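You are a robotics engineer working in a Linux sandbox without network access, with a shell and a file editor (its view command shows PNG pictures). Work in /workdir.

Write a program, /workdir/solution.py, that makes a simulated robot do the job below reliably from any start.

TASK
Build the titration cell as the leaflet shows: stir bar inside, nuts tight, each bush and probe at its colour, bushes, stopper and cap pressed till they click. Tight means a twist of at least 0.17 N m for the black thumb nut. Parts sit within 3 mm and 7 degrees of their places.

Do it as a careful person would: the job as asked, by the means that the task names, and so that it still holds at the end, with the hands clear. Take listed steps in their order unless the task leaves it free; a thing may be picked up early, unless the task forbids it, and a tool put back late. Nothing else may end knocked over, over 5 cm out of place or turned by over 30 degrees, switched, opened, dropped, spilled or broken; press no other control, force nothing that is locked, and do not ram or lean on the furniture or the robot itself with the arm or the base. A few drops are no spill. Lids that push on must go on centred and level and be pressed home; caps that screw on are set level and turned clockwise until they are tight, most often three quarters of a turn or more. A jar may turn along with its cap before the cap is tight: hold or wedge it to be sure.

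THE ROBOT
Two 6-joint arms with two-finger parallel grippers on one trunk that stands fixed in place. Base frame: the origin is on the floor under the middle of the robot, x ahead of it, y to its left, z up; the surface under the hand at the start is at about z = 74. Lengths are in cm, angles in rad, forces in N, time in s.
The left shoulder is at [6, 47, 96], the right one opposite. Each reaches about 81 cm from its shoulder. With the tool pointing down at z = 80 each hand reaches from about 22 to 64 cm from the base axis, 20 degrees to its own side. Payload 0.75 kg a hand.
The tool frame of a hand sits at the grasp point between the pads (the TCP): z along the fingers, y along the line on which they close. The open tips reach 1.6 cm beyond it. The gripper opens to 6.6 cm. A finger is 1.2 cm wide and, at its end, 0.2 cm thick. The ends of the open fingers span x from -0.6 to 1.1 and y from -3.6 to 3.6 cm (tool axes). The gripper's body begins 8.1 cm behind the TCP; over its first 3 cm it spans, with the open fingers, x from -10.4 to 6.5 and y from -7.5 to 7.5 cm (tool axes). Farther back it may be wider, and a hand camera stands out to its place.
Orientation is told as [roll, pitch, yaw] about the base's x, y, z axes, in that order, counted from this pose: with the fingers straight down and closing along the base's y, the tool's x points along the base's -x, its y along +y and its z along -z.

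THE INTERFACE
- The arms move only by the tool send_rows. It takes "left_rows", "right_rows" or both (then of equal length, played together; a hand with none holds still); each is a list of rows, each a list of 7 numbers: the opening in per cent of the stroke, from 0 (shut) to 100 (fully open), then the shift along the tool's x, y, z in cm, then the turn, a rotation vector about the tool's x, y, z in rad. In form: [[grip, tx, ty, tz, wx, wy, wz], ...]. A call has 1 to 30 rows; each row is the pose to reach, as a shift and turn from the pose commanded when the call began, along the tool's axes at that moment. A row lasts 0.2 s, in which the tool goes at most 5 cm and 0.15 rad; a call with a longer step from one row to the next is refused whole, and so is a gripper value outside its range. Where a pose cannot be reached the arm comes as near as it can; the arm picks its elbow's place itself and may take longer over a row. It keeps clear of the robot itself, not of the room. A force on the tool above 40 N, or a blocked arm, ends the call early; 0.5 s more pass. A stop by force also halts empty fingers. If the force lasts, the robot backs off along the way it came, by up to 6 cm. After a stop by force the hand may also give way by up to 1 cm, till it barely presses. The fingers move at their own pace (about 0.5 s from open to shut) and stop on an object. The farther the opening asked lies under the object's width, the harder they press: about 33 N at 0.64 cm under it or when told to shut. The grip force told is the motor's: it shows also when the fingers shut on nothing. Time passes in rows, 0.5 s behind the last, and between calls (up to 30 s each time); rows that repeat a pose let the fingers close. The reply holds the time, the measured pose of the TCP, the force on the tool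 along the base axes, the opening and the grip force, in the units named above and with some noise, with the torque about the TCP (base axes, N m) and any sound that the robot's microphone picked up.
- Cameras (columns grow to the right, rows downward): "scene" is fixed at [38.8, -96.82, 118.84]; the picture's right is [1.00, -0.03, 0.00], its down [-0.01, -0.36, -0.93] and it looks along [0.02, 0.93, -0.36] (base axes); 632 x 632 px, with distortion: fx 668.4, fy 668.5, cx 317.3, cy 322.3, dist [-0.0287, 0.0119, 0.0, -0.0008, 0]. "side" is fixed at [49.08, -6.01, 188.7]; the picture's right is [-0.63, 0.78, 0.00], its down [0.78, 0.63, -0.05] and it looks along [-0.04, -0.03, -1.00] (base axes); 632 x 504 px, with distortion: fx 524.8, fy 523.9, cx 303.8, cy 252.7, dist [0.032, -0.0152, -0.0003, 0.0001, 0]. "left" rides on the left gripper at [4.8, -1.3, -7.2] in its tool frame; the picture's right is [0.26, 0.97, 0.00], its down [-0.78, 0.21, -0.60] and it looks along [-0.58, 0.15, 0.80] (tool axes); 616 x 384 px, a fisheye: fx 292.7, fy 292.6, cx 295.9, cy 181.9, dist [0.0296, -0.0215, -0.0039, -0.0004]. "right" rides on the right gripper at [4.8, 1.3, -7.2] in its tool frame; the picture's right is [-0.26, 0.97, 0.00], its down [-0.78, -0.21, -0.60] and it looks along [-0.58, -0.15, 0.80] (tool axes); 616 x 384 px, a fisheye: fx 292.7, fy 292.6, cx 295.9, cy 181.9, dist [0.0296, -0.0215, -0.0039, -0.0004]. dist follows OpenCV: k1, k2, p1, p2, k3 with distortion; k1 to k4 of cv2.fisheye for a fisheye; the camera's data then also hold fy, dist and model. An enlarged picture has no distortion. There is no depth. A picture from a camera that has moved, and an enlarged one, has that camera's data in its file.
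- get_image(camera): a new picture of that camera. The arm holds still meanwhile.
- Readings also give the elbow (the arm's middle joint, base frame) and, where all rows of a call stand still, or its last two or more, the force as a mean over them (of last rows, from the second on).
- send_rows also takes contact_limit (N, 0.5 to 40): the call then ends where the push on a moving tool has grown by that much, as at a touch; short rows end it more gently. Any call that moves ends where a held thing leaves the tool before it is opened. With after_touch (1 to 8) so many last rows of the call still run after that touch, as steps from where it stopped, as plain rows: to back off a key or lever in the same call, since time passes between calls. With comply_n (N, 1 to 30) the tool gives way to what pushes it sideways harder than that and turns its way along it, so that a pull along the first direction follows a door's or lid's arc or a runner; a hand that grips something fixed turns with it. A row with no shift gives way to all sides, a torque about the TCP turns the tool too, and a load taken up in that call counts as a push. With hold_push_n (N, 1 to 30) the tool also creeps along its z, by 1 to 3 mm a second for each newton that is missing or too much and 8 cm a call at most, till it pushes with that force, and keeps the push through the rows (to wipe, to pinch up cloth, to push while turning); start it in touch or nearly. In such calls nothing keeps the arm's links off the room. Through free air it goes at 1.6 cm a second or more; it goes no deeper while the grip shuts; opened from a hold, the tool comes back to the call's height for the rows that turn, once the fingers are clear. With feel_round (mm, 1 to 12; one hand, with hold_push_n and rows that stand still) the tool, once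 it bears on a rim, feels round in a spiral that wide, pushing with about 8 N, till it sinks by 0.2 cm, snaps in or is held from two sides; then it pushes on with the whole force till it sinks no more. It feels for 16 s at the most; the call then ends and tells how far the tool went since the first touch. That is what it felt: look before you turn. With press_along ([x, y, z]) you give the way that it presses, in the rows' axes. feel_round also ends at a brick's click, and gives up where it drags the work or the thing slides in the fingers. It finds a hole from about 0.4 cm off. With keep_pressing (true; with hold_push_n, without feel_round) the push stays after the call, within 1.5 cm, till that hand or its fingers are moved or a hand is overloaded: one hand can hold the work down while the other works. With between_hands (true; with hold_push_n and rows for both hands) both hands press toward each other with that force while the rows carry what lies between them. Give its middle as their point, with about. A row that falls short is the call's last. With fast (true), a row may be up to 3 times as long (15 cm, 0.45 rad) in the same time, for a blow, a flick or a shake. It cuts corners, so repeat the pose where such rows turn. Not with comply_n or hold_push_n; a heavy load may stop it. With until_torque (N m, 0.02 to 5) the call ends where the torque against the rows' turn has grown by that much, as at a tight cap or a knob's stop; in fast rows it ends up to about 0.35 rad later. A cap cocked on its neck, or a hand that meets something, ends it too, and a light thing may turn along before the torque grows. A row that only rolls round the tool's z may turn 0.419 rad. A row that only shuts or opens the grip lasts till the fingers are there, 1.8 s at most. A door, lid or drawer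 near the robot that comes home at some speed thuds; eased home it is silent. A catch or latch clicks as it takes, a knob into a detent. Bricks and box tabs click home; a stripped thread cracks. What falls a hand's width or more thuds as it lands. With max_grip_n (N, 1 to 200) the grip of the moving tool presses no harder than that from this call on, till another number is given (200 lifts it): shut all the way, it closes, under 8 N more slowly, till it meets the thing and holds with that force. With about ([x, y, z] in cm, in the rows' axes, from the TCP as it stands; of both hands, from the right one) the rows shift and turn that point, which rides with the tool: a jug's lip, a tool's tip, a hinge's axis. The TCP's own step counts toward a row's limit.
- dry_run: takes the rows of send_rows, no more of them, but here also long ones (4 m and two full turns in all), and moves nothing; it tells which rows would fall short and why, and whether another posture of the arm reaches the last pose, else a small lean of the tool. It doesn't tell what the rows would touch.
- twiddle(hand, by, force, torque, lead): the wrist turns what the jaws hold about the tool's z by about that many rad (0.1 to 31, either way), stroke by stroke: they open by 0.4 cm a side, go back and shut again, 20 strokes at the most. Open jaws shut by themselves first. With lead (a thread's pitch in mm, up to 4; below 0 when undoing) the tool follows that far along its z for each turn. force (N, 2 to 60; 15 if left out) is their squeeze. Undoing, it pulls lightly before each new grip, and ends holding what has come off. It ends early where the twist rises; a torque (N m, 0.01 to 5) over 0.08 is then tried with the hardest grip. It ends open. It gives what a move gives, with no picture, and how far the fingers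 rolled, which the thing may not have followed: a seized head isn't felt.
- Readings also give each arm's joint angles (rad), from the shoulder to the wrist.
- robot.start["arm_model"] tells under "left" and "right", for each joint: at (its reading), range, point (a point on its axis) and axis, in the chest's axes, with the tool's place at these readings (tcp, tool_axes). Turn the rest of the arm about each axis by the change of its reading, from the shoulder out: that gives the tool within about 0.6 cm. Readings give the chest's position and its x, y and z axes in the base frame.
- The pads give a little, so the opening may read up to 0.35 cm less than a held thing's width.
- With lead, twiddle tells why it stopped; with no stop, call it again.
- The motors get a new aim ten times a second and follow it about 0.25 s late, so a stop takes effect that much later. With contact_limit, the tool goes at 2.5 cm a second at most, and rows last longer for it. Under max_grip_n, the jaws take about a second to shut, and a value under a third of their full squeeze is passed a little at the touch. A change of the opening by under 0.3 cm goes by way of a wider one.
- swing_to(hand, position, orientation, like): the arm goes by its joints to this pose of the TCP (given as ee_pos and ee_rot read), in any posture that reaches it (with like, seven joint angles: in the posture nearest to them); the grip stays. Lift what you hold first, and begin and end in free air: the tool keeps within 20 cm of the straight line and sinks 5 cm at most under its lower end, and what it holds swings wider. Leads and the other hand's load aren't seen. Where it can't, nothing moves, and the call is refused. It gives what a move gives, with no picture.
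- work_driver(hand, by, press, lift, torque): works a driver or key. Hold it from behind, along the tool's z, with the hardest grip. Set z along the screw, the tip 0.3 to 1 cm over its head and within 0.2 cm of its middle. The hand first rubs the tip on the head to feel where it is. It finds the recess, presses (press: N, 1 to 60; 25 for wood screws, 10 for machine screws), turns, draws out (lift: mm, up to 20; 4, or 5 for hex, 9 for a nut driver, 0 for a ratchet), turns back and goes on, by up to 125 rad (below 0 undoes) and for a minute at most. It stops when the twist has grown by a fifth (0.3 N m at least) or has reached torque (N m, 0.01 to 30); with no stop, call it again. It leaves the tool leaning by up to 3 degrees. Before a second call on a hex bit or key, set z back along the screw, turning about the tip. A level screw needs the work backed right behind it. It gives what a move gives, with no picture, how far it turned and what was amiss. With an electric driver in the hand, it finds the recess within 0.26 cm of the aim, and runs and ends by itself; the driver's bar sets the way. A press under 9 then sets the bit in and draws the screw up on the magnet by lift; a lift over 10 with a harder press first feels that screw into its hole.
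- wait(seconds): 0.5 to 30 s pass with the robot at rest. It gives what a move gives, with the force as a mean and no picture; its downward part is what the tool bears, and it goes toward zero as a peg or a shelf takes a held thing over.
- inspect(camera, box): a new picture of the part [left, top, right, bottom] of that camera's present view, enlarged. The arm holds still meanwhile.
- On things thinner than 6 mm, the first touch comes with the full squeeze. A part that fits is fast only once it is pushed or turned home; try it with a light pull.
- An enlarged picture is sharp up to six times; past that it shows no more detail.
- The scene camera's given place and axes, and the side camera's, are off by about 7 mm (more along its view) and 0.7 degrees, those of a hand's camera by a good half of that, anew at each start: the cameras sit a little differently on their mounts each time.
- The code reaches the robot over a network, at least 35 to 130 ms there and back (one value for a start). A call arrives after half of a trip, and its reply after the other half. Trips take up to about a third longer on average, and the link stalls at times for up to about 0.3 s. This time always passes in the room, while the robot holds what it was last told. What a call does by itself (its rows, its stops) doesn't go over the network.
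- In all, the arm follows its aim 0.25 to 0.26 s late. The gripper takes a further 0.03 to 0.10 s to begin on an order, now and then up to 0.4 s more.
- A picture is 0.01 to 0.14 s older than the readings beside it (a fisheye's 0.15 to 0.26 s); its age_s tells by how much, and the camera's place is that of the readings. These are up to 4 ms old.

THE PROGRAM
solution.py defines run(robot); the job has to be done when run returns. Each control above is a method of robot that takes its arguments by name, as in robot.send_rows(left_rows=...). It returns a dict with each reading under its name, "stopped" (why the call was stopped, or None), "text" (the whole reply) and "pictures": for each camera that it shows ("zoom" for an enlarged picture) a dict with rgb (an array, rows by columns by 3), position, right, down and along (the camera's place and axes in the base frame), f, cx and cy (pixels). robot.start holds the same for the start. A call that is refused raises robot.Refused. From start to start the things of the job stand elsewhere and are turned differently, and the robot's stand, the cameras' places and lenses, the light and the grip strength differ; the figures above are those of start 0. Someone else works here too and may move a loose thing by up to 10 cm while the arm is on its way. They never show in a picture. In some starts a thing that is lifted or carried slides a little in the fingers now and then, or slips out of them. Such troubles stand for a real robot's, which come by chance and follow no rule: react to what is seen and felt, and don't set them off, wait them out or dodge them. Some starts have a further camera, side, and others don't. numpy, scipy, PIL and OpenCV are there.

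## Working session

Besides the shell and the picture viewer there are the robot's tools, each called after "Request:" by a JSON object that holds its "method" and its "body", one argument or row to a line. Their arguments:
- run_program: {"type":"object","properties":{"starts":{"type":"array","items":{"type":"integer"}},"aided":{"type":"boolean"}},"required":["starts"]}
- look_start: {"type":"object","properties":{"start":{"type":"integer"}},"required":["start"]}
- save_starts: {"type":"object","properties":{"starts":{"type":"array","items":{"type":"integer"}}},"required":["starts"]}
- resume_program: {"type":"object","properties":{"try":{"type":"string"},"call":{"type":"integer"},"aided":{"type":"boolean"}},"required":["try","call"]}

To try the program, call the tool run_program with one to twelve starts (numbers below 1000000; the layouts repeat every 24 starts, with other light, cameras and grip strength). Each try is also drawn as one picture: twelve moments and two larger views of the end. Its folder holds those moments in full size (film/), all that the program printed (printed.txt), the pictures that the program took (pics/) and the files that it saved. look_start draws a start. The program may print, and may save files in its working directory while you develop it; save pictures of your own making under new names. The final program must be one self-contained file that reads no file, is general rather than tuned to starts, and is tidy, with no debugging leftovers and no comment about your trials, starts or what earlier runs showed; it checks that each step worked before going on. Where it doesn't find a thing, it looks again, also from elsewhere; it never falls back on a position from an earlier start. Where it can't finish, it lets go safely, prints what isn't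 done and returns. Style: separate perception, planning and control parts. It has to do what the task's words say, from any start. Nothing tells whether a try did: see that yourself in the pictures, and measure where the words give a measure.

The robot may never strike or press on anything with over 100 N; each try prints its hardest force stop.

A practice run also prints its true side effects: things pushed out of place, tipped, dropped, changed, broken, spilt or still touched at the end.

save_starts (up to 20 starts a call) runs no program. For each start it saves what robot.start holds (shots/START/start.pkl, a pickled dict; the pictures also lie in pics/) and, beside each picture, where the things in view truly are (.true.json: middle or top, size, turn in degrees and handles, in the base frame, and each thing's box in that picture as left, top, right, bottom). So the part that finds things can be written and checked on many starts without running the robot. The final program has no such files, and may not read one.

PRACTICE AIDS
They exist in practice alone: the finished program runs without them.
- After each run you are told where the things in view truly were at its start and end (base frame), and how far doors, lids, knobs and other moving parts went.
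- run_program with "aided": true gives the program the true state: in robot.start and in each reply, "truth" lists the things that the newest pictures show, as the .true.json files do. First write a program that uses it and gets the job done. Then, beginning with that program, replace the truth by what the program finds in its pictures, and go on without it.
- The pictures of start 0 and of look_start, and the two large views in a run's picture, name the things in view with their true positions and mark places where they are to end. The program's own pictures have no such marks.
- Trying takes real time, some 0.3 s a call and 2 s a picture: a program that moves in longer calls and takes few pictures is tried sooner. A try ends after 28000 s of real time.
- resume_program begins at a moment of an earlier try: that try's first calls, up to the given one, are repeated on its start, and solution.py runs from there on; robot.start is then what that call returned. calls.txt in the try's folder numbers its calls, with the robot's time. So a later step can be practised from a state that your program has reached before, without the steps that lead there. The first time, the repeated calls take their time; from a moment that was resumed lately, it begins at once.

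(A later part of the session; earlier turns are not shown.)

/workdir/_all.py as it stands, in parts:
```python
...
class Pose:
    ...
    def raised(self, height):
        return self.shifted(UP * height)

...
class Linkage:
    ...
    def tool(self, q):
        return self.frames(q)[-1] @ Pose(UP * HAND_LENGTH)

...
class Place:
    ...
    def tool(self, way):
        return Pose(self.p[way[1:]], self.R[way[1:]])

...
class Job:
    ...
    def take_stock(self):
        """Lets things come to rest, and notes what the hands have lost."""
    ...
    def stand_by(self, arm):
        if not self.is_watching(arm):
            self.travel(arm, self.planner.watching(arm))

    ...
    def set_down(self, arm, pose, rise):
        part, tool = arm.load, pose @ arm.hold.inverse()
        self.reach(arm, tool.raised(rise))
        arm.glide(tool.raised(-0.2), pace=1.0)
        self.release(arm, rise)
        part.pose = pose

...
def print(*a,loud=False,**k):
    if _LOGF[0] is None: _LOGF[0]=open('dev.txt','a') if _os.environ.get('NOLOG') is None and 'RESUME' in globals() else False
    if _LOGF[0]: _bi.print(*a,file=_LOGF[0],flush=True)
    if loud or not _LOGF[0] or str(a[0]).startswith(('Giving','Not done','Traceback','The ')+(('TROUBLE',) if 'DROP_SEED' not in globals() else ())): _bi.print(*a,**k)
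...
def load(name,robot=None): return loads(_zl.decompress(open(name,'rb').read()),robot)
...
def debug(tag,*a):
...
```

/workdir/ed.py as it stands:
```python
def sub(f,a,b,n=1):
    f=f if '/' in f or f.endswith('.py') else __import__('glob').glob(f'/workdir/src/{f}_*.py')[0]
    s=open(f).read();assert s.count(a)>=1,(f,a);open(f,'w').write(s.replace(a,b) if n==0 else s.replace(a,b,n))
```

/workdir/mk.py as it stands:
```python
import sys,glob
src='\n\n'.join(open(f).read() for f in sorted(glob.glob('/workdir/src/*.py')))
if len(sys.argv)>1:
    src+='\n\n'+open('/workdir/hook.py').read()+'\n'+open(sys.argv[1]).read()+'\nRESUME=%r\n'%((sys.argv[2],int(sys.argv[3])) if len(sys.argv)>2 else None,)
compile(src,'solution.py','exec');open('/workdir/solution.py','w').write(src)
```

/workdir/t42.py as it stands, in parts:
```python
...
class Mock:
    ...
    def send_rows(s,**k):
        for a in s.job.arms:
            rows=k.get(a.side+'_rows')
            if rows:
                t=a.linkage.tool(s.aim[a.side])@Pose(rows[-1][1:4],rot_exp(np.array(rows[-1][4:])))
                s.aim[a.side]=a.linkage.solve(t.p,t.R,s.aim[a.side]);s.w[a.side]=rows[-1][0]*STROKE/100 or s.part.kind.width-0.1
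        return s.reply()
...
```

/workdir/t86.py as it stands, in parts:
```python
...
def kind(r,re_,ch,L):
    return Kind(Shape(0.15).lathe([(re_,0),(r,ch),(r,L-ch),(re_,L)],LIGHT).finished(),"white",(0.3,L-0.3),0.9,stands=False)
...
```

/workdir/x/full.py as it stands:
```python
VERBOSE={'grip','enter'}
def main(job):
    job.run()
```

Request:
{"method": "resume_program", "body": {
  "try": "048_start281",
  "call": 127,
  "aided": true
}}

```text
start 281: the program ran to its end; ended at 187 s after 3 calls; force stops 0; side effects: none; picture: runs/049_start281/film.png
truly, at the start (base frame, cm): long stir bar middle [38.8, -14.9, 74.5], turned 164.0 degrees; cell lid middle [56.1, 23.1, 75.5], turned 92.0 degrees; blue electrode middle [57.4, -23.5, 79.8], turned -59.0 degrees; yellow temperature probe middle [51.8, -23.9, 79.4], turned -59.0 degrees; red dosing tip middle [54.4, -28.2, 79.6], turned -59.0 degrees; green gas frit middle [54.9, -19.2, 79.4], turned -59.0 degrees; orange drying tube middle [60.0, -27.8, 81.3], turned -59.0 degrees; black thumb nut middle [33.3, 10.8, 74.7], turned 13.0 degrees; black thumb nut middle [32.2, 25.5, 74.7], turned -45.0 degrees; blue port bush middle [45.7, 23.0, 75.1], turned 7.0 degrees; yellow port bush middle [28.5, 10.0, 75.1], turned 153.0 degrees; red port bush middle [34.3, -13.7, 75.1], turned -92.0 degrees; green port bush middle [47.0, -37.8, 75.1], turned -107.0 degrees; orange port bush middle [39.3, 9.5, 75.1], turned -82.0 degrees; orange drying tube cap middle [37.8, -29.2, 74.6], turned 135.0 degrees; purple stopper middle [38.4, -33.7, 75.5], turned -10.0 degrees
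truly, at the end (base frame, cm): long stir bar middle [48.0, -5.0, 78.3], turned 90.0 degrees; cell lid middle [49.9, 12.5, 75.5], turned -29.0 degrees; blue electrode middle [57.4, -23.5, 79.8], turned -59.0 degrees; yellow temperature probe middle [51.8, -23.9, 79.4], turned -59.0 degrees; red dosing tip middle [54.4, -28.2, 79.6], turned -59.0 degrees; green gas frit middle [54.9, -19.2, 79.4], turned -59.0 degrees; orange drying tube middle [60.0, -27.8, 81.3], turned -59.0 degrees; black thumb nut middle [33.3, 10.8, 74.7], turned 13.0 degrees; black thumb nut middle [32.2, 25.5, 74.7], turned -45.0 degrees; blue port bush middle [45.7, 23.0, 75.1], turned 7.0 degrees; yellow port bush middle [28.5, 10.0, 75.1], turned 153.0 degrees; red port bush middle [34.3, -13.7, 75.1], turned -92.0 degrees; green port bush middle [47.0, -37.8, 75.1], turned -107.0 degrees; orange port bush middle [39.3, 9.5, 75.1], turned -82.0 degrees; orange drying tube cap middle [37.8, -29.2, 74.6], turned 135.0 degrees; purple stopper middle [38.4, -33.7, 75.5], turned -10.0 degrees
time: 183.7
left_ee_pos: [50.52, 13.14, 80.58]
left_ee_rot: [0.031, -0.719, 0.077]
left_ft_force: [7.1, -8.0, -7.2]
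left_wrist_torque: [-0.15, -0.02, -0.23]
left_gripper_width: 0.01
left_gripper_force: 24.8
left_joint angles: [0.845, 0.719, 0.0, 1.539, -1.005, 0.698, 1.674]
left_elbow: [21.92, 29.16, 114.73]
right_ee_pos: [31.82, -22.79, 99.34]
right_ee_rot: [0.078, -0.918, 0.684]
right_ft_force: [1.6, 1.8, -0.7]
right_wrist_torque: [0.04, -0.03, -0.05]
right_gripper_width: 6.59
right_gripper_force: 0.1
right_joint angles: [0.73, -0.421, 0.0, 2.491, 0.276, 0.157, -0.246]
right_elbow: [0.98, -51.53, 125.63]
left joints allow a turn about the tool's z of: [4.712, -1.396]
chest position: [0.01, 0.0, 96.0]
chest axes: [[1.0, 0.0, 0.0], [0.0, 1.0, 0.0], [0.0, 0.0, 1.0]]
{'name': 'cell lid', 'centre': [49.9, 12.5, 75.5], 'size': [18.2, 10.8, 3.0], 'yaw': -29.0, 'tilt': 0, 'foot_top_z': [74.0, 77.0]}
{'left_gripper_width': 0.01, 'left_gripper_force': 25.5, 'left_ee_pos': [50.51, 13.15, 80.61], 'stopped': None} None
{'left_gripper_width': 0.01, 'left_gripper_force': 25.2, 'left_ee_pos': [50.5, 13.15, 80.65], 'stopped': None} None
{'name': 'cell lid', 'centre': [49.9, 12.5, 75.5], 'size': [18.2, 10.8, 3.0], 'yaw': -29.0, 'tilt': 0, 'foot_top_z': [74.0, 77.0]}
```

```bash
cd /workdir; cat > solution.py <<'E'
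import numpy as np
from scipy.spatial.transform import Rotation
def run(robot):
    s = robot.start
    print({k: s[k] for k in ("time", "left_gripper_width", "left_gripper_force", "left_ee_pos", "left_ee_rot")})
    robot.inspect(camera="left", box=[200, 40, 420, 260])
    R = Rotation.from_euler("xyz", s["left_ee_rot"]).as_matrix() @ np.diag([-1.0, 1, -1])
    for k in range(7):
        r = robot.send_rows(left_rows=[[0, *(R.T @ [0, 0, 0.5]), 0, 0, 0]])
        print(r["time"], r["left_gripper_width"], r["left_gripper_force"], r["left_ee_pos"], r["stopped"], [(t["centre"], t["tilt"]) for t in r.get("truth") or [] if "lid" in t["name"]])
    robot.inspect(camera="left", box=[200, 40, 420, 260])
E
```

```text
(no output)
```

Request:
{"method": "resume_program", "body": {
  "try": "048_start281",
  "call": 126,
  "aided": true
}}

```text
start 281: the program ran to its end; ended at 189 s after 9 calls; force stops 0; side effects: none; picture: runs/050_start281/film.png
truly, at the start (base frame, cm): long stir bar middle [38.8, -14.9, 74.5], turned 164.0 degrees; cell lid middle [56.1, 23.1, 75.5], turned 92.0 degrees; blue electrode middle [57.4, -23.5, 79.8], turned -59.0 degrees; yellow temperature probe middle [51.8, -23.9, 79.4], turned -59.0 degrees; red dosing tip middle [54.4, -28.2, 79.6], turned -59.0 degrees; green gas frit middle [54.9, -19.2, 79.4], turned -59.0 degrees; orange drying tube middle [60.0, -27.8, 81.3], turned -59.0 degrees; black thumb nut middle [33.3, 10.8, 74.7], turned 13.0 degrees; black thumb nut middle [32.2, 25.5, 74.7], turned -45.0 degrees; blue port bush middle [45.7, 23.0, 75.1], turned 7.0 degrees; yellow port bush middle [28.5, 10.0, 75.1], turned 153.0 degrees; red port bush middle [34.3, -13.7, 75.1], turned -92.0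 degrees; green port bush middle [47.0, -37.8, 75.1], turned -107.0 degrees; orange port bush middle [39.3, 9.5, 75.1], turned -82.0 degrees; orange drying tube cap middle [37.8, -29.2, 74.6], turned 135.0 degrees; purple stopper middle [38.4, -33.7, 75.5], turned -10.0 degrees
truly, at the end (base frame, cm): long stir bar middle [48.0, -5.0, 78.3], turned 90.0 degrees; cell lid middle [49.8, 12.2, 75.5], turned -29.0 degrees; blue electrode middle [57.4, -23.5, 79.8], turned -59.0 degrees; yellow temperature probe middle [51.8, -23.9, 79.4], turned -59.0 degrees; red dosing tip middle [54.4, -28.2, 79.6], turned -59.0 degrees; green gas frit middle [54.9, -19.2, 79.4], turned -59.0 degrees; orange drying tube middle [60.0, -27.8, 81.3], turned -59.0 degrees; black thumb nut middle [33.3, 10.8, 74.7], turned 13.0 degrees; black thumb nut middle [32.2, 25.5, 74.7], turned -45.0 degrees; blue port bush middle [45.7, 23.0, 75.1], turned 7.0 degrees; yellow port bush middle [28.5, 10.0, 75.1], turned 153.0 degrees; red port bush middle [34.3, -13.7, 75.1], turned -92.0 degrees; green port bush middle [47.0, -37.8, 75.1], turned -107.0 degrees; orange port bush middle [39.3, 9.5, 75.1], turned -82.0 degrees; orange drying tube cap middle [37.8, -29.2, 74.6], turned 135.0 degrees; purple stopper middle [38.4, -33.7, 75.5], turned -10.0 degrees
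{'time': 182.5, 'left_gripper_width': 1.77, 'left_gripper_force': 33.3, 'left_ee_pos': [50.73, 12.92, 77.28], 'left_ee_rot': [0.016, -0.726, 0.086]}
183.4 1.76 33.6 [50.66, 12.96, 77.27] None [([50.0, 11.9, 75.5], 0)]
184.2 1.74 32.6 [50.57, 13.07, 77.31] None [([49.9, 12.1, 75.5], 0)]
185.0 1.74 33.3 [50.5, 13.16, 77.69] None [([49.9, 12.2, 75.9], 1)]
185.8 1.74 32.6 [50.49, 13.17, 78.07] None [([49.9, 12.2, 76.3], 1)]
186.6 1.74 33.2 [50.51, 13.13, 78.65] None [([49.9, 12.2, 76.9], 1)]
187.4 1.85 0.0 [50.6, 13.07, 79.47] None [([49.8, 12.2, 75.5], 0)]
188.6 0.0 24.9 [50.63, 13.06, 80.04] stopped in row 1 (left hand): the held thing left the tool; the commanded pose is now the measured one [([49.8, 12.2, 75.5], 0)]
```

```bash
cd /workdir; python3 - <<'E'
from ed import sub
sub('h','''            try:
                return action(*arguments)
            except Trouble as trouble:
                debug("say", "TROUBLE", trouble)
                self.take_stock()
                patience''','''            try:
                if patience < ATTEMPTS:
                    self.take_stock()
                return action(*arguments)
            except Trouble as trouble:
                debug("say", "TROUBLE", trouble)
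                patience''')
sub('h','''        """Lets things come to rest, and notes what the hands have lost."""''','''        """Lets things come to rest, notes what the hands have lost, and opens the empty ones."""''')
sub('h','''            elif not arm.load and arm.opening == 0.0:''','''            if not arm.load and arm.opening == 0.0:''')
sub('h','''        for arm in self.arms:
            try:
                if arm.load:
                    self.set_down(arm, arm.load.leg.start.pose, arm.load.leg.start.rise)
                if self.world.cell.pose:
                    self.stand_by(arm)
            except Trouble as trouble:
                print(f"The {arm.side} hand is not clear: {trouble}")
''','''        for arm in sorted(self.arms, key=lambda arm: arm.load is None):
            try:
                self.take_stock()
                if arm.load:
                    self.set_down(arm, arm.load.leg.start.pose, arm.load.leg.start.rise)
                if self.world.cell.pose:
                    self.stand_by(arm)
            except Trouble as trouble:
                print(f"The {arm.side} hand is not clear: {trouble}")
''')
E
cat x/drop.py; cat x/lid.py; python3 mk.py x/full.py
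```

```text
VERBOSE={'grip','enter'}
def main(job):
    rng=np.random.default_rng(int(abs(sum(job.link.start['left_joint angles'])*1e4))+DROP_SEED)
    plan={p.name:int(rng.choice([0,1,2,3,4],p=[.5,.24,.14,.08,.04])) for p in job.world.parts}
    count={}
    take_up=Arm.take_up
    def truth(part):
        T=job.robot.get_image(camera='scene').get('truth') or []
        key={'stir bar':'stir','blue probe':'electrode','yellow probe':'temperature','red probe':'dosing','green probe':'frit','orange probe':'drying tube'}.get(part.name,part.name.replace(' bush',' port').replace('left ','').replace('right ',''))
        return [(t['centre'],t['tilt']) for t in T if key in t['name'] and (part.name=='cap' or 'cap' not in t['name'])]
    def dropping(arm,reply,aim):
        take_up(arm,reply,aim)
        part=arm.load
        names=[f.name for f in _tb.extract_stack()]
        if part and not {'enter','push_home','release'}&set(names):
            count[part.name]=count.get(part.name,0)+1
            if count[part.name]==plan[part.name]:
                side=arm.side+'_rows';g=min(100,100*(part.kind.width+0.6)/STROKE)
                job.link('send_rows',**{side:[[g,0,0,0,0,0,0]]*4})
                job.link('send_rows',**{side:[[0,0,0,0,0,0,0]]*2})
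                print('DROP',part.name,'k',plan[part.name],'@',job.robot.n,'from',arm.tool.p.round(0),'w',arm.width,'to',truth(part),loud=True)
                if not arm.holds(part):
                    arm.aim,arm.is_adrift=arm.aim,True
                    raise Trouble('dropped')
    Arm.take_up=dropping
    job.persist(job.explore)
    for step in job.world.steps:
        for part in job.planner.in_order(step):
            if part.host is not job.world.cell and not part.host.fitted: continue
            try: job.install(part)
            except Trouble as t:
                print('FAILED',part.name,t,truth(part),loud=True);job.withdraw()
    job.withdraw()
DROP_SEED=0
STATE='/workdir/v/009_start2.bin'
VERBOSE={'enter','grip'}
def main(job):
    P=upgrade(job);lid=P['lid'];leg=job.fetch(lid);arm=leg.arm
    job.reach(arm,(leg.end.pose@arm.hold.inverse()).raised(leg.end.rise-0.4))
    job.sight.gauge(arm,lid);st(job,arm)
    if not job.enter(arm): return
    arm.glide(job.over_seat(arm,-0.3),pace=0.5);st(job,arm)
    job.sight.gauge(arm,lid);st(job,arm)
    job.release(arm,2.5);lid.fitted=True;lid.pose=lid.home
    snap(job)
    nut=P['right thumb nut'];nut.pose,P['left thumb nut'].pose=P['left thumb nut'].pose,nut.pose;nut=P['left thumb nut'];leg=job.fetch(nut);arm=leg.arm
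    job.reach(arm,(leg.end.pose@arm.hold.inverse()).raised(leg.end.rise-0.4))
    job.sight.gauge(arm,nut);st(job,arm)
    job.enter(arm)
    job.sight.gauge(arm,nut);st(job,arm)
    snap(job)
    for k in range(3):
      for s in (0.7,-0.7):
        c=nut.home.p;tool=arm.tool.turned(rot_z(s),c)
        if s>0:
            arm.open_to(3.3);arm.hold=arm.hold
        else: arm.open_to(0)
        path=[arm.q]
        for u in np.linspace(0,1,7)[1:]: path+=arm.line_to(arm.tool.turned(rot_z(s*u),c).raised(-0.3*(s<0)),9,path[-1])
        arm.track(path[1:]);st(job,arm,s)
      job.sight.gauge(arm,nut);st(job,arm)
```

```bash
cd /workdir; python3 - <<'E'
from ed import sub
sub('h','''        for arm in sorted(self.arms, key=lambda arm: arm.load is None):
''','''        for arm in self.arms:
''')
E
cat > x/liftdrop.py <<'E'
VERBOSE={'grip','enter'}
def main(job):
    T=job.link.start['truth'];T=T.get('things',T) if isinstance(T,dict) else T
    real=any('stir' in t['name'] and abs(t['centre'][0]-38.8)+abs(t['centre'][1]+14.9)<0.3 for t in T)
    rng=np.random.default_rng(int(abs(sum(job.link.start['left_joint angles'])*1e4))+DROP_SEED)
    left={p.name:0 if real else int(rng.choice([0,1,2],p=[.5,.35,.15])) for p in job.world.parts}
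    def truth(part):
        T=job.robot.get_image(camera='scene').get('truth') or []
        key={'stir bar':'stir','blue probe':'electrode','yellow probe':'temperature','red probe':'dosing','green probe':'frit','orange probe':'drying tube'}.get(part.name,part.name.replace(' bush',' port').replace('left ','').replace('right ',''))
        return [(t['centre'],t['tilt']) for t in T if key in t['name'] and (part.name=='cap' or 'cap' not in t['name'])]
    glide=Arm.glide
    def dropping(arm,*goals,**kw):
        part=arm.load
        if part and _tb.extract_stack()[-2].name=='pick' and left[part.name]:
            left[part.name]-=1;h=rng.uniform(1.5,3.2)
            glide(arm,arm.tool.raised(h))
            side=arm.side+'_rows';g=min(100,100*(part.kind.width+0.3)/STROKE)
            job.link('send_rows',**{side:[[g,0,0,0,0,0,0]]*2})
            job.link('send_rows',**{side:[[0,0,0,0,0,0,0]]*2})
            print('DROP',part.name,'%.1f'%h,'@',job.robot.n,'w',arm.width,'to',truth(part),loud=True)
        glide(arm,*goals,**kw)
    Arm.glide=dropping
    job.run()
DROP_SEED=0
E
python3 mk.py x/liftdrop.py
```

```text
(no output)
```

Request:
{"method": "run_program", "body": {
  "starts": [281,265,270,279,284,287],
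  "aided": true
}}

```text
start 281: the program ran to its end; ended at 1485 s after 889 calls; force stops 0; side effects: none; picture: runs/051_start281/film.png
truly, at the start (base frame, cm): long stir bar middle [38.8, -14.9, 74.5], turned 164.0 degrees; cell lid middle [56.1, 23.1, 75.5], turned 92.0 degrees; blue electrode middle [57.4, -23.5, 79.8], turned -59.0 degrees; yellow temperature probe middle [51.8, -23.9, 79.4], turned -59.0 degrees; red dosing tip middle [54.4, -28.2, 79.6], turned -59.0 degrees; green gas frit middle [54.9, -19.2, 79.4], turned -59.0 degrees; orange drying tube middle [60.0, -27.8, 81.3], turned -59.0 degrees; black thumb nut middle [33.3, 10.8, 74.7], turned 13.0 degrees; black thumb nut middle [32.2, 25.5, 74.7], turned -45.0 degrees; blue port bush middle [45.7, 23.0, 75.1], turned 7.0 degrees; yellow port bush middle [28.5, 10.0, 75.1], turned 153.0 degrees; red port bush middle [34.3, -13.7, 75.1], turned -92.0 degrees; green port bush middle [47.0, -37.8, 75.1], turned -107.0 degrees; orange port bush middle [39.3, 9.5, 75.1], turned -82.0 degrees; orange drying tube cap middle [37.8, -29.2, 74.6], turned 135.0 degrees; purple stopper middle [38.4, -33.7, 75.5], turned -10.0 degrees
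truly, at the end (base frame, cm): long stir bar middle [48.0, -5.1, 78.3], turned 90.0 degrees; cell lid middle [48.0, -5.1, 85.5], turned -90.0 degrees; blue electrode middle [51.3, -5.0, 85.2], turned -47.0 degrees; yellow temperature probe middle [48.9, -8.2, 84.8], turned -52.0 degrees; red dosing tip middle [45.3, -7.0, 85.0], turned -44.0 degrees; green gas frit middle [45.3, -3.1, 84.8], turned -34.0 degrees; orange drying tube middle [49.0, -2.0, 86.7], turned -30.0 degrees; black thumb nut middle [49.4, 2.8, 85.7], turned -57.0 degrees; black thumb nut middle [49.4, -12.8, 85.7], turned -122.0 degrees; blue port bush middle [51.3, -5.1, 85.1], turned 7.0 degrees; yellow port bush middle [49.0, -8.2, 85.1], turned 124.0 degrees; red port bush middle [45.3, -7.0, 85.1], turned -106.0 degrees; green port bush middle [45.3, -3.1, 85.1], turned -123.0 degrees; orange port bush middle [49.0, -1.9, 85.1], turned -80.0 degrees; orange drying tube cap middle [49.0, -2.0, 90.3], turned 152.0 degrees; purple stopper middle [48.0, -5.1, 87.1], turned 21.0 degrees
end 889 t=1350 08:04:38

start 265: the program ran to its end; ended at 2040 s after 1329 calls; force stops 0; side effects: none; picture: runs/051_start265/film.png
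truly, at the start (base frame, cm): long stir bar middle [40.1, 7.7, 74.5], turned -5.0 degrees; cell lid middle [62.0, 27.3, 75.5], turned -108.0 degrees; blue electrode middle [66.1, -21.7, 79.8], turned -65.0 degrees; yellow temperature probe middle [60.5, -21.6, 79.4], turned -65.0 degrees; red dosing tip middle [62.6, -26.1, 79.6], turned -65.0 degrees; green gas frit middle [64.0, -17.2, 79.4], turned -65.0 degrees; orange drying tube middle [68.2, -26.3, 81.3], turned -65.0 degrees; black thumb nut middle [46.0, 22.6, 74.7], turned 32.0 degrees; black thumb nut middle [40.5, 17.8, 74.7], turned -144.0 degrees; blue port bush middle [40.1, 24.0, 75.1], turned 85.0 degrees; yellow port bush middle [47.7, -0.4, 75.1], turned -121.0 degrees; red port bush middle [41.2, -16.4, 75.1], turned 69.0 degrees; green port bush middle [46.1, -32.3, 75.1], turned 150.0 degrees; orange port bush middle [46.3, 12.5, 75.1], turned 7.0 degrees; orange drying tube cap middle [40.2, -33.6, 74.6], turned -70.0 degrees; purple stopper middle [39.8, -7.9, 75.5], turned -158.0 degrees
truly, at the end (base frame, cm): long stir bar middle [57.8, -5.1, 78.3], turned 40.0 degrees; cell lid middle [58.1, -5.1, 85.5], turned -90.0 degrees; blue electrode middle [61.4, -5.1, 85.2], turned -58.0 degrees; yellow temperature probe middle [59.1, -8.2, 84.8], turned -73.0 degrees; red dosing tip middle [55.5, -7.0, 85.0], turned -66.0 degrees; green gas frit middle [55.5, -3.1, 84.8], turned -60.0 degrees; orange drying tube middle [59.1, -1.9, 86.7], turned -62.0 degrees; black thumb nut middle [59.4, 2.8, 85.7], turned -131.0 degrees; black thumb nut middle [59.4, -12.8, 85.8], turned 178.0 degrees; blue port bush middle [61.4, -5.1, 85.1], turned 87.0 degrees; yellow port bush middle [59.1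, -8.2, 85.1], turned -106.0 degrees; red port bush middle [55.4, -7.0, 85.1], turned 101.0 degrees; green port bush middle [55.4, -3.1, 85.1], turned 151.0 degrees; orange port bush middle [59.1, -1.9, 85.1], turned -9.0 degrees; orange drying tube cap middle [59.1, -1.9, 90.3], turned -39.0 degrees; purple stopper middle [58.1, -5.0, 87.1], turned -159.0 degrees
DROP stir bar 2.9 @ 69 w 0.02 to [([40.1, 7.5, 74.5], 0)]
DROP stir bar 1.9 @ 93 w 0.0 to [([40.0, 7.9, 74.5], 0)]
DROP lid 3.0 @ 174 w 0.01 to [([61.6, 27.3, 75.5], 0)]
DROP right thumb nut 2.8 @ 260 w 0.01 to [([59.4, 2.8, 86.3], 0), ([40.8, 17.8, 74.7], 0)]
DROP blue bush 3.2 @ 789 w 0.01 to [([40.4, 24.0, 75.1], 0)]
DROP green bush 1.7 @ 865 w 0.0 to [([45.8, -32.3, 75.1], 0)]
DROP red bush 2.2 @ 940 w 0.01 to [([41.3, -16.4, 75.1], 0)]
DROP orange probe 2.8 @ 1017 w 0.0 to [([68.1, -26.3, 81.3], 0)]
DROP blue probe 2.0 @ 1071 w 0.76 to [([66.0, -21.8, 79.9], 2)]
DROP yellow probe 1.8 @ 1156 w 0.43 to [([60.5, -21.7, 79.4], 0)]
DROP yellow probe 2.6 @ 1180 w 0.0 to [([60.4, -21.6, 79.4], 0)]
DROP cap 1.5 @ 1268 w 0.03 to [([40.0, -34.1, 74.6], 0)]
end 1322 t=1743 08:04:38

start 270: the program ran to its end; ended at 1622 s after 1057 calls; force stops 0; side effects: none; picture: runs/051_start270/film.png
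truly, at the start (base frame, cm): long stir bar middle [33.7, -16.7, 74.5], turned -125.0 degrees; cell lid middle [56.4, 10.8, 75.5], turned -102.0 degrees; blue electrode middle [58.3, -29.0, 79.8], turned -59.0 degrees; yellow temperature probe middle [52.7, -29.4, 79.4], turned -59.0 degrees; red dosing tip middle [55.3, -33.7, 79.6], turned -59.0 degrees; green gas frit middle [55.8, -24.7, 79.4], turned -59.0 degrees; orange drying tube middle [60.9, -33.3, 81.3], turned -59.0 degrees; black thumb nut middle [26.4, 20.2, 74.7], turned -103.0 degrees; black thumb nut middle [29.0, 6.2, 74.7], turned 3.0 degrees; blue port bush middle [46.2, 21.7, 75.1], turned 36.0 degrees; yellow port bush middle [34.4, 7.5, 75.1], turned 40.0 degrees; red port bush middle [37.2, -21.4, 75.1], turned 134.0 degrees; green port bush middle [44.4, -37.8, 75.1], turned -175.0 degrees; orange port bush middle [43.6, 7.1, 75.1], turned 114.0 degrees; orange drying tube cap middle [39.9, -29.0, 74.6], turned 19.0 degrees; purple stopper middle [38.7, -32.9, 75.5], turned 80.0 degrees
truly, at the end (base frame, cm): long stir bar middle [47.9, -10.0, 78.3], turned -90.0 degrees; cell lid middle [48.0, -10.0, 85.5], turned -90.0 degrees; blue electrode middle [51.3, -10.1, 85.2], turned -42.0 degrees; yellow temperature probe middle [49.0, -13.1, 84.8], turned -35.0 degrees; red dosing tip middle [45.3, -11.9, 85.0], turned -61.0 degrees; green gas frit middle [45.3, -8.1, 84.8], turned -49.0 degrees; orange drying tube middle [49.0, -6.9, 86.7], turned -33.0 degrees; black thumb nut middle [49.4, -17.8, 85.7], turned -135.0 degrees; black thumb nut middle [49.4, -2.2, 85.7], turned -173.0 degrees; blue port bush middle [51.3, -10.0, 85.1], turned -10.0 degrees; yellow port bush middle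 [49.0, -13.2, 85.1], turned 24.0 degrees; red port bush middle [45.3, -11.9, 85.1], turned 164.0 degrees; green port bush middle [45.3, -8.1, 85.1], turned -146.0 degrees; orange port bush middle [49.0, -6.9, 85.1], turned 115.0 degrees; orange drying tube cap middle [49.0, -6.9, 90.3], turned 37.0 degrees; purple stopper middle [48.0, -10.0, 87.1], turned 94.0 degrees
DROP orange bush 1.8 @ 486 w 0.0 to [([43.5, 7.2, 75.1], 0)]
DROP blue bush 2.2 @ 555 w 0.0 to [([46.4, 21.7, 75.1], 0)]
DROP yellow bush 2.1 @ 654 w 0.03 to [([34.3, 7.6, 75.1], 0)]
DROP stopper 2.4 @ 745 w 0.0 to [([38.8, -32.9, 75.5], 0)]
DROP blue probe 2.9 @ 824 w 0.03 to [([58.3, -29.0, 79.8], 0)]
DROP yellow probe 2.9 @ 912 w 0.01 to [([52.7, -29.5, 79.4], 0)]
DROP cap 3.1 @ 993 w 0.0 to [([41.3, -28.9, 75.1], 90)]
end 1055 t=1427 08:04:38

start 279: the program ran to its end; ended at 1581 s after 1020 calls; force stops 0; side effects: none; picture: runs/051_start279/film.png
truly, at the start (base frame, cm): long stir bar middle [29.9, 24.1, 74.5], turned -106.0 degrees; cell lid middle [54.3, 36.6, 75.5], turned 107.0 degrees; blue electrode middle [59.3, -9.1, 79.8], turned -114.0 degrees; yellow temperature probe middle [55.7, -4.8, 79.4], turned -114.0 degrees; red dosing tip middle [53.7, -9.3, 79.6], turned -114.0 degrees; green gas frit middle [61.3, -4.5, 79.4], turned -114.0 degrees; orange drying tube middle [57.3, -13.6, 81.3], turned -114.0 degrees; black thumb nut middle [27.5, 40.2, 74.7], turned 49.0 degrees; black thumb nut middle [29.6, 32.7, 74.7], turned -34.0 degrees; blue port bush middle [50.6, 22.4, 75.1], turned -87.0 degrees; yellow port bush middle [37.8, 28.7, 75.1], turned 76.0 degrees; red port bush middle [46.3, -5.4, 75.1], turned -15.0 degrees; green port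 bush middle [54.2, -29.7, 75.1], turned 41.0 degrees; orange port bush middle [31.9, 12.3, 75.1], turned 23.0 degrees; orange drying tube cap middle [39.5, -19.8, 74.6], turned 74.0 degrees; purple stopper middle [36.4, -2.6, 75.5], turned -84.0 degrees
truly, at the end (base frame, cm): long stir bar middle [47.8, 10.0, 78.3], turned -90.0 degrees; cell lid middle [47.9, 9.9, 85.5], turned -90.0 degrees; blue electrode middle [51.2, 9.9, 85.2], turned -72.0 degrees; yellow temperature probe middle [49.0, 6.8, 84.8], turned -107.0 degrees; red dosing tip middle [45.3, 8.0, 85.0], turned -118.0 degrees; green gas frit middle [45.3, 11.9, 84.8], turned -120.0 degrees; orange drying tube middle [48.9, 13.1, 86.7], turned -100.0 degrees; black thumb nut middle [49.4, 17.8, 85.7], turned -97.0 degrees; black thumb nut middle [49.4, 2.2, 85.7], turned 45.0 degrees; blue port bush middle [51.2, 9.9, 85.1], turned -41.0 degrees; yellow port bush middle [49.0, 6.8, 85.1], turned 47.0 degrees; red port bush middle [45.3, 8.0, 85.1], turned 16.0 degrees; green port bush middle [45.3, 11.9, 85.1], turned 73.0 degrees; orange port bush middle [48.9, 13.1, 85.1], turned 15.0 degrees; orange drying tube cap middle [48.9, 13.1, 90.3], turned 123.0 degrees; purple stopper middle [47.9, 9.9, 87.1], turned -67.0 degrees
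DROP stir bar 1.5 @ 86 w 0.0 to [([26.0, 17.7, 74.5], 0)]
DROP right thumb nut 2.5 @ 185 w 0.0 to [([49.4, 17.8, 86.3], 0), ([29.4, 32.8, 74.7], 0)]
DROP blue bush 2.5 @ 517 w 0.0 to [([50.7, 22.3, 75.1], 0)]
DROP green bush 2.1 @ 573 w 0.0 to [([54.0, -29.8, 75.1], 0)]
DROP orange probe 2.3 @ 711 w 0.0 to [([57.3, -13.7, 81.3], 0)]
DROP orange probe 2.8 @ 735 w 0.0 to [([57.2, -13.7, 81.3], 0)]
DROP yellow probe 1.6 @ 848 w 0.48 to [([55.6, -4.8, 79.5], 2)]
DROP yellow probe 2.8 @ 872 w 0.0 to [([55.5, -4.8, 79.4], 0)]
end 1020 t=1409 08:04:38

start 284: the program ran to its end; ended at 1608 s after 1096 calls; force stops 0; side effects: none; picture: runs/051_start284/film.png
truly, at the start (base frame, cm): long stir bar middle [42.2, 1.4, 74.5], turned -66.0 degrees; cell lid middle [61.1, 18.4, 75.5], turned -90.0 degrees; blue electrode middle [57.4, -27.8, 79.8], turned -73.0 degrees; yellow temperature probe middle [51.9, -26.9, 79.4], turned -73.0 degrees; red dosing tip middle [53.4, -31.7, 79.6], turned -73.0 degrees; green gas frit middle [55.9, -23.1, 79.4], turned -73.0 degrees; orange drying tube middle [58.9, -32.6, 81.3], turned -73.0 degrees; black thumb nut middle [38.2, 24.2, 74.7], turned -157.0 degrees; black thumb nut middle [41.2, 16.5, 74.7], turned -132.0 degrees; blue port bush middle [34.2, 11.3, 75.1], turned -148.0 degrees; yellow port bush middle [52.7, 8.1, 75.1], turned 115.0 degrees; red port bush middle [40.1, -9.1, 75.1], turned -75.0 degrees; green port bush middle [44.6, -32.0, 75.1], turned 34.0 degrees; orange port bush middle [44.3, 9.1, 75.1], turned 135.0 degrees; orange drying tube cap middle [34.6, -27.6, 74.6], turned 13.0 degrees; purple stopper middle [31.9, -19.7, 75.5], turned 26.0 degrees
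truly, at the end (base frame, cm): long stir bar middle [53.0, -5.2, 78.3], turned -90.0 degrees; cell lid middle [52.9, -5.1, 85.5], turned -90.0 degrees; blue electrode middle [57.4, -27.8, 79.8], turned -73.0 degrees; yellow temperature probe middle [51.9, -26.9, 79.4], turned -73.0 degrees; red dosing tip middle [53.4, -31.7, 79.6], turned -73.0 degrees; green gas frit middle [55.9, -23.1, 79.4], turned -73.0 degrees; orange drying tube middle [58.9, -32.6, 81.3], turned -73.0 degrees; black thumb nut middle [54.4, -12.8, 85.7], turned 135.0 degrees; black thumb nut middle [54.4, 2.8, 85.7], turned 127.0 degrees; blue port bush middle [56.2, -5.1, 85.1], turned 152.0 degrees; yellow port bush middle [53.9, -8.2, 85.1], turned 144.0 degrees; red port bush middle [50.3, -7.0, 85.1], turned -74.0 degrees; green port bush middle [50.3, -3.1, 85.1], turned 32.0 degrees; orange port bush middle [54.0, -1.9, 85.1], turned 135.0 degrees; orange drying tube cap middle [34.6, -27.6, 74.6], turned 13.0 degrees; purple stopper middle [34.2, -20.9, 74.8], turned 64.0 degrees
DROP stir bar 2.8 @ 70 w 0.0 to [([42.3, 1.2, 74.5], 0)]
DROP left thumb nut 2.9 @ 165 w 0.0 to [([38.2, 24.2, 74.7], 0), ([41.1, 16.6, 74.7], 0)]
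DROP green bush 1.8 @ 716 w 0.0 to [([44.4, -32.0, 75.1], 0)]
DROP yellow bush 2.4 @ 765 w 0.0 to [([52.8, 7.9, 75.1], 0)]
DROP stopper 2.4 @ 865 w 0.0 to [([34.2, -20.9, 74.8], 90)]
Giving up: the stopper is nowhere to be seen
Not done: the stopper is not in place
Not done: the blue probe is not in place
Not done: the yellow probe is not in place
Not done: the green probe is not in place
Not done: the red probe is not in place
Not done: the orange probe is not in place
Not done: the cap is not in place
end 1096 t=1345 08:05:21

start 287: the program ran to its end; ended at 1639 s after 1055 calls; force stops 0; side effects: none; picture: runs/051_start287/film.png
truly, at the start (base frame, cm): long stir bar middle [28.2, 23.0, 74.5], turned 69.0 degrees; cell lid middle [49.6, 18.9, 75.5], turned 155.0 degrees; blue electrode middle [53.7, -22.6, 79.8], turned -64.0 degrees; yellow temperature probe middle [48.2, -22.5, 79.4], turned -64.0 degrees; red dosing tip middle [50.3, -27.0, 79.6], turned -64.0 degrees; green gas frit middle [51.6, -18.1, 79.4], turned -64.0 degrees; orange drying tube middle [55.9, -27.1, 81.3], turned -64.0 degrees; black thumb nut middle [23.7, 28.9, 74.7], turned 55.0 degrees; black thumb nut middle [34.7, 24.9, 74.7], turned 167.0 degrees; blue port bush middle [32.9, 33.2, 75.1], turned -131.0 degrees; yellow port bush middle [32.2, 11.1, 75.1], turned -148.0 degrees; red port bush middle [33.1, -7.8, 75.1], turned 128.0 degrees; green port bush middle [36.9, -18.6, 75.1], turned 163.0 degrees; orange port bush middle [26.1, 8.2, 75.1], turned 111.0 degrees; orange drying tube cap middle [25.0, -34.9, 74.6], turned 73.0 degrees; purple stopper middle [31.9, -12.2, 75.5], turned -140.0 degrees
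truly, at the end (base frame, cm): long stir bar middle [43.0, 0.0, 78.3], turned 90.0 degrees; cell lid middle [43.0, 0.0, 85.5], turned -90.0 degrees; blue electrode middle [53.7, -22.6, 79.8], turned -64.0 degrees; yellow temperature probe middle [48.2, -22.5, 79.4], turned -64.0 degrees; red dosing tip middle [50.3, -27.0, 79.6], turned -64.0 degrees; green gas frit middle [51.6, -18.1, 79.4], turned -64.0 degrees; orange drying tube middle [55.9, -27.1, 81.3], turned -64.0 degrees; black thumb nut middle [44.4, -7.8, 85.8], turned 147.0 degrees; black thumb nut middle [44.4, 7.8, 85.7], turned 67.0 degrees; blue port bush middle [46.3, 0.0, 85.1], turned 134.0 degrees; yellow port bush middle [44.0, -3.1, 85.1], turned -127.0 degrees; red port bush middle [40.3, -1.9, 85.1], turned 127.0 degrees; green port bush middle [40.3, 2.0, 85.1], turned 131.0 degrees; orange port bush middle [44.0, 3.2, 85.1], turned 52.0 degrees; orange drying tube cap middle [25.0, -34.9, 74.6], turned 73.0 degrees; purple stopper middle [31.8, -15.0, 74.8], turned 178.0 degrees
DROP stir bar 2.5 @ 72 w 0.0 to [([28.2, 23.1, 74.5], 0)]
DROP left thumb nut 1.6 @ 156 w 0.01 to [([23.7, 28.9, 74.7], 0), ([34.6, 25.0, 74.7], 0)]
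DROP right thumb nut 2.8 @ 207 w 0.0 to [([23.3, 28.9, 74.7], 0), ([44.4, 7.8, 86.3], 0)]
DROP right thumb nut 2.6 @ 234 w 0.0 to [([22.9, 29.2, 74.7], 0), ([44.4, 7.8, 86.3], 0)]
DROP orange bush 2.7 @ 508 w 0.0 to [([26.2, 8.3, 75.1], 0)]
DROP blue bush 2.9 @ 569 w 0.0 to [([32.8, 33.1, 75.1], 0)]
DROP blue bush 2.7 @ 592 w 0.01 to [([30.5, 28.9, 74.9], 90)]
DROP yellow bush 2.4 @ 709 w 0.01 to [([32.5, 11.2, 75.1], 0)]
DROP yellow bush 2.1 @ 736 w 0.0 to [([32.5, 11.3, 75.1], 0)]
DROP red bush 1.8 @ 798 w 0.02 to [([33.2, -7.9, 75.1], 0)]
DROP stopper 2.8 @ 855 w 0.0 to [([31.8, -15.0, 74.8], 90)]
Giving up: the stopper is nowhere to be seen
Not done: the stopper is not in place
Not done: the blue probe is not in place
Not done: the yellow probe is not in place
Not done: the green probe is not in place
Not done: the red probe is not in place
Not done: the orange probe is not in place
Not done: the cap is not in place
end 1049 t=1334 08:05:21
```

```bash
cd /workdir; for r in 284 287; do ls runs/051_start$r/find_* | tail -14 | tr '\n' ' '; echo; grep -n "DROP stopper" -A32 runs/051_start$r/dev.txt | cut -c1-170; done; sed -n 135,172p src/b_things.py
```

```text
runs/051_start284/find_0965.bin runs/051_start284/find_0974.bin runs/051_start284/find_0986.bin runs/051_start284/find_0995.bin runs/051_start284/find_1004.bin runs/051_start284/find_1013.bin runs/051_start284/find_1024.bin runs/051_start284/find_1033.bin runs/051_start284/find_1045.bin runs/051_start284/find_1054.bin runs/051_start284/find_1063.bin runs/051_start284/find_1072.bin runs/051_start284/find_1083.bin runs/051_start284/find_1092.bin 
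183:DROP stopper 2.4 @ 865 w 0.0 to [([34.2, -20.9, 74.8], 90)]
184-TROUBLE the stopper has slipped
185-Trying again: the stopper has slipped
186-  finding stopper [ 31.99 -19.47]
187-    match stopper 0.55@34.2,-21.3,74.8 0.43@34.6,-21.6,75.5 0.36@35.0,-21.3,75.5
188-  finding stopper [37.96 -7.71]
189-    match stopper 0.78@34.4,-21.0,74.8 0.60@34.1,-20.7,75.5
190-TROUBLE there is no way to bring the stopper to its place
191-Trying again: there is no way to bring the stopper to its place
192-  finding stopper [ 34.39 -21.03]
193-    match stopper 0.44@34.2,-21.2,74.8 0.36@34.7,-21.6,75.5
194-  finding stopper [ 40.96 -31.71]
195-  finding stopper [37.96 -7.71]
196-    match stopper 0.68@34.4,-21.1,74.8 0.44@34.1,-20.7,75.5
197-TROUBLE there is no way to bring the stopper to its place
198-Trying again: there is no way to bring the stopper to its place
199-  finding stopper [ 34.38 -21.08]
200-    match stopper 0.37@34.2,-21.2,74.8
201-  finding stopper [ 40.96 -31.71]
202-  finding stopper [37.96 -7.71]
203-    match stopper 0.55@34.4,-21.0,74.8
204-  finding stopper [ 57.96 -31.71]
205-  finding stopper [40.96 17.29]
206-  finding stopper [55.96 17.29]
207-TROUBLE there is no way to bring the stopper to its place
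208-Trying again: there is no way to bring the stopper to its place
209-  finding stopper [ 34.38 -21.  ]
210-    match stopper 0.48@34.3,-21.0,74.8
211-  finding stopper [ 40.96 -31.71]
212-  finding stopper [37.96 -7.71]
213-    match stopper 0.47@34.4,-21.0,74.8
214-  finding stopper [ 57.96 -31.71]
215-  finding stopper [40.96 17.29]
runs/051_start287/find_0919.bin runs/051_start287/find_0928.bin runs/051_start287/find_0938.bin runs/051_start287/find_0947.bin runs/051_start287/find_0956.bin runs/051_start287/find_0965.bin runs/051_start287/find_0977.bin runs/051_start287/find_0986.bin runs/051_start287/find_0998.bin runs/051_start287/find_1007.bin runs/051_start287/find_1016.bin runs/051_start287/find_1025.bin runs/051_start287/find_1036.bin runs/051_start287/find_1045.bin 
227:DROP stopper 2.8 @ 855 w 0.0 to [([31.8, -15.0, 74.8], 90)]
228-TROUBLE the stopper has slipped
229-Trying again: the stopper has slipped
230-  finding stopper [ 32.14 -12.44]
231-    match stopper 0.80@31.9,-14.8,74.8 0.45@31.9,-15.4,75.5
232-TROUBLE there is no way to bring the stopper to its place
233-Trying again: there is no way to bring the stopper to its place
234-  finding stopper [ 31.95 -14.77]
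235-    match stopper 0.41@31.9,-15.3,75.5 0.38@31.9,-14.9,74.8
236-  finding stopper [ 31.1  -26.84]
237-    match stopper 0.36@31.9,-15.5,74.8
238-  finding stopper [28.1  -2.84]
239-    match stopper 0.79@31.9,-14.7,74.8
240-    match stopper 0.39@30.0,-14.2,77.0
241-TROUBLE there is no way to bring the stopper to its place
242-Trying again: there is no way to bring the stopper to its place
243-  finding stopper [ 31.9  -14.73]
244-  finding stopper [ 31.1  -26.84]
245-  finding stopper [28.1  -2.84]
246-    match stopper 0.69@31.9,-14.8,74.8
247-TROUBLE there is no way to bring the stopper to its place
248-Trying again: there is no way to bring the stopper to its place
249-  finding stopper [ 31.93 -14.79]
250-  finding stopper [ 31.1  -26.84]
251-  finding stopper [28.1  -2.84]
252-    match stopper 0.58@31.9,-14.8,74.8
253-  finding stopper [ 48.1  -26.84]
254-  finding stopper [31.1  22.16]
255-  finding stopper [46.1  22.16]
256-TROUBLE there is no way to bring the stopper to its place
257-Trying again: there is no way to bring the stopper to its place
258-  finding stopper [ 31.93 -14.75]
259-  finding stopper [ 31.1  -26.84]
        shape.lathe(rod(radius, shaft, top, 0.1), HUE[colour])
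    shape.lathe(rod(pin_radius, top, top + pin, 0.07), EITHER, ends=(False, True)).finished()
    return Kind(shape, colour, (shaft + 0.6, top - 0.1), 2 * radius, shaft, sides, stands=False,
                rests={"racked": Pose(UP * (RACK_TOP - shaft))})


def tube_kind(shaft=3.2):
    shape = stack((tipped(0.45, shaft), EITHER), (rod(0.8, shaft, shaft + 0.8), HUE["orange"]))
    shape.lathe(rod(0.66, shaft + 1.0, shaft + 3.5), HUE["orange"], ends=(False, True))
    shape.lathe(rod(0.8, shaft + 3.5, shaft + 4.2), EITHER, ends=(False, True), solid=False)
    shape.glass.append(slab(circle(0.8, 16), shaft + 0.8, shaft + 4.2))
    return Kind(shape.finished(), "orange", (shaft + 0.6, shaft + 4.0), 1.6, shaft, stands=False,
                rests={"racked": Pose(UP * (RACK_TOP - shaft))})


CELL = cell_shape()
BLOCK = Shape(0.2).prism(rectangle(2.0, 2.0, rounding=0.3), 0.0, 2.2, EITHER, top=EITHER)
BLOCK.paint(0.5, 2.2, DARK).finished()
VESSEL = Shape(solids=[slab(circle(5.0, 16), PLATE_TOP, POST_TOP)])
SOCKET = Shape(solids=[slab(circle(2.5, 8), 0.0, RACK_TOP)])
LID = Kind(lid_shape(), "white", (LID_TOP + 0.5, BOSS_TOP), 1.8, STUD_TOP - POST_TOP, sides=1)
BAR = Kind(Shape(0.15).lathe([(0.34, 0), (0.485, 0.3), (0.485, 3), (0.34, 3.3)], LIGHT).finished(),
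           "white", (0.3, 3.0), 0.9, stands=False)
NUT = Kind(stack((rod(0.72, 0, 0.4), DARK), (rod(1.24, 0.4, 1.5), DARK)).paint(0.34, 1.5, DARK),
           "black", (0.5, 1.5), 2.5, STUD_TOP - POST_TOP - LID_TOP, thread=0.62)
STOPPER = Kind(stack((rod(0.51, 0, STEM), EITHER), (rod(0.79, STEM, 3.0, 0.13), HUE["purple"])),
               "purple", (STEM + 0.55, 2.9), 1.6, STEM, clicks=True)
CAP = Kind(stack((rod(1.1, 0, 1.3, 0.09), HUE["orange"]))
           .rim(0.8, 0, (-0.01, -1), (0.01, -1), ORIGIN, EITHER),
           "orange", (0.45, 1.3), 2.2, 0.8, clicks=True)
BUSHES = {colour: bush_kind(colour) for colour in PORTS}
PROBES = {"blue": probe_kind("blue", 6.2, 0.5, 0.75, 3.4, 0.8, 0.45, core=rod(0.15, 0.4, 6.2)),
          "yellow": probe_kind("yellow", 6.2, 0.25, 0.7, 2.4, 1.0, 0.3),
          "green": probe_kind("green", 6.2, 0.4, 0.7, 2.4, 1.0, 0.3, core=rod(0.35, 0.1, 1.25)),
          "red": probe_kind("red", 5.8, 0.3, 0.7, 2.4, 1.0, 0.3, sides=6),
          "orange": tube_kind()}
```

```bash
cd /workdir && cp bak/solution_final_048.py solution.py && ls -la solution.py && wc -l src/* && diff -r src bak/src_048 | head -80
```

```text
-rw-r--r-- 1 agent agent 119632 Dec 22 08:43 solution.py
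   344 src/a_geometry.py
   276 src/b_things.py
   101 src/c_linkage.py
   324 src/d_vision.py
   508 src/e_perception.py
   353 src/f_planning.py
   248 src/g_control.py
   446 src/h_job.py
  2600 total
diff -r src/h_job.py bak/src_048/h_job.py
69,70d68
<                 if patience < ATTEMPTS:
<                     self.take_stock()
73a72
>                 self.take_stock()
80c79
<         """Lets things come to rest, notes what the hands have lost, and opens the empty ones."""
---
>         """Lets things come to rest, and notes what the hands have lost."""
86c85
<             if not arm.load and arm.opening == 0.0:
---
>             elif not arm.load and arm.opening == 0.0:
93d91
<                 self.take_stock()
```

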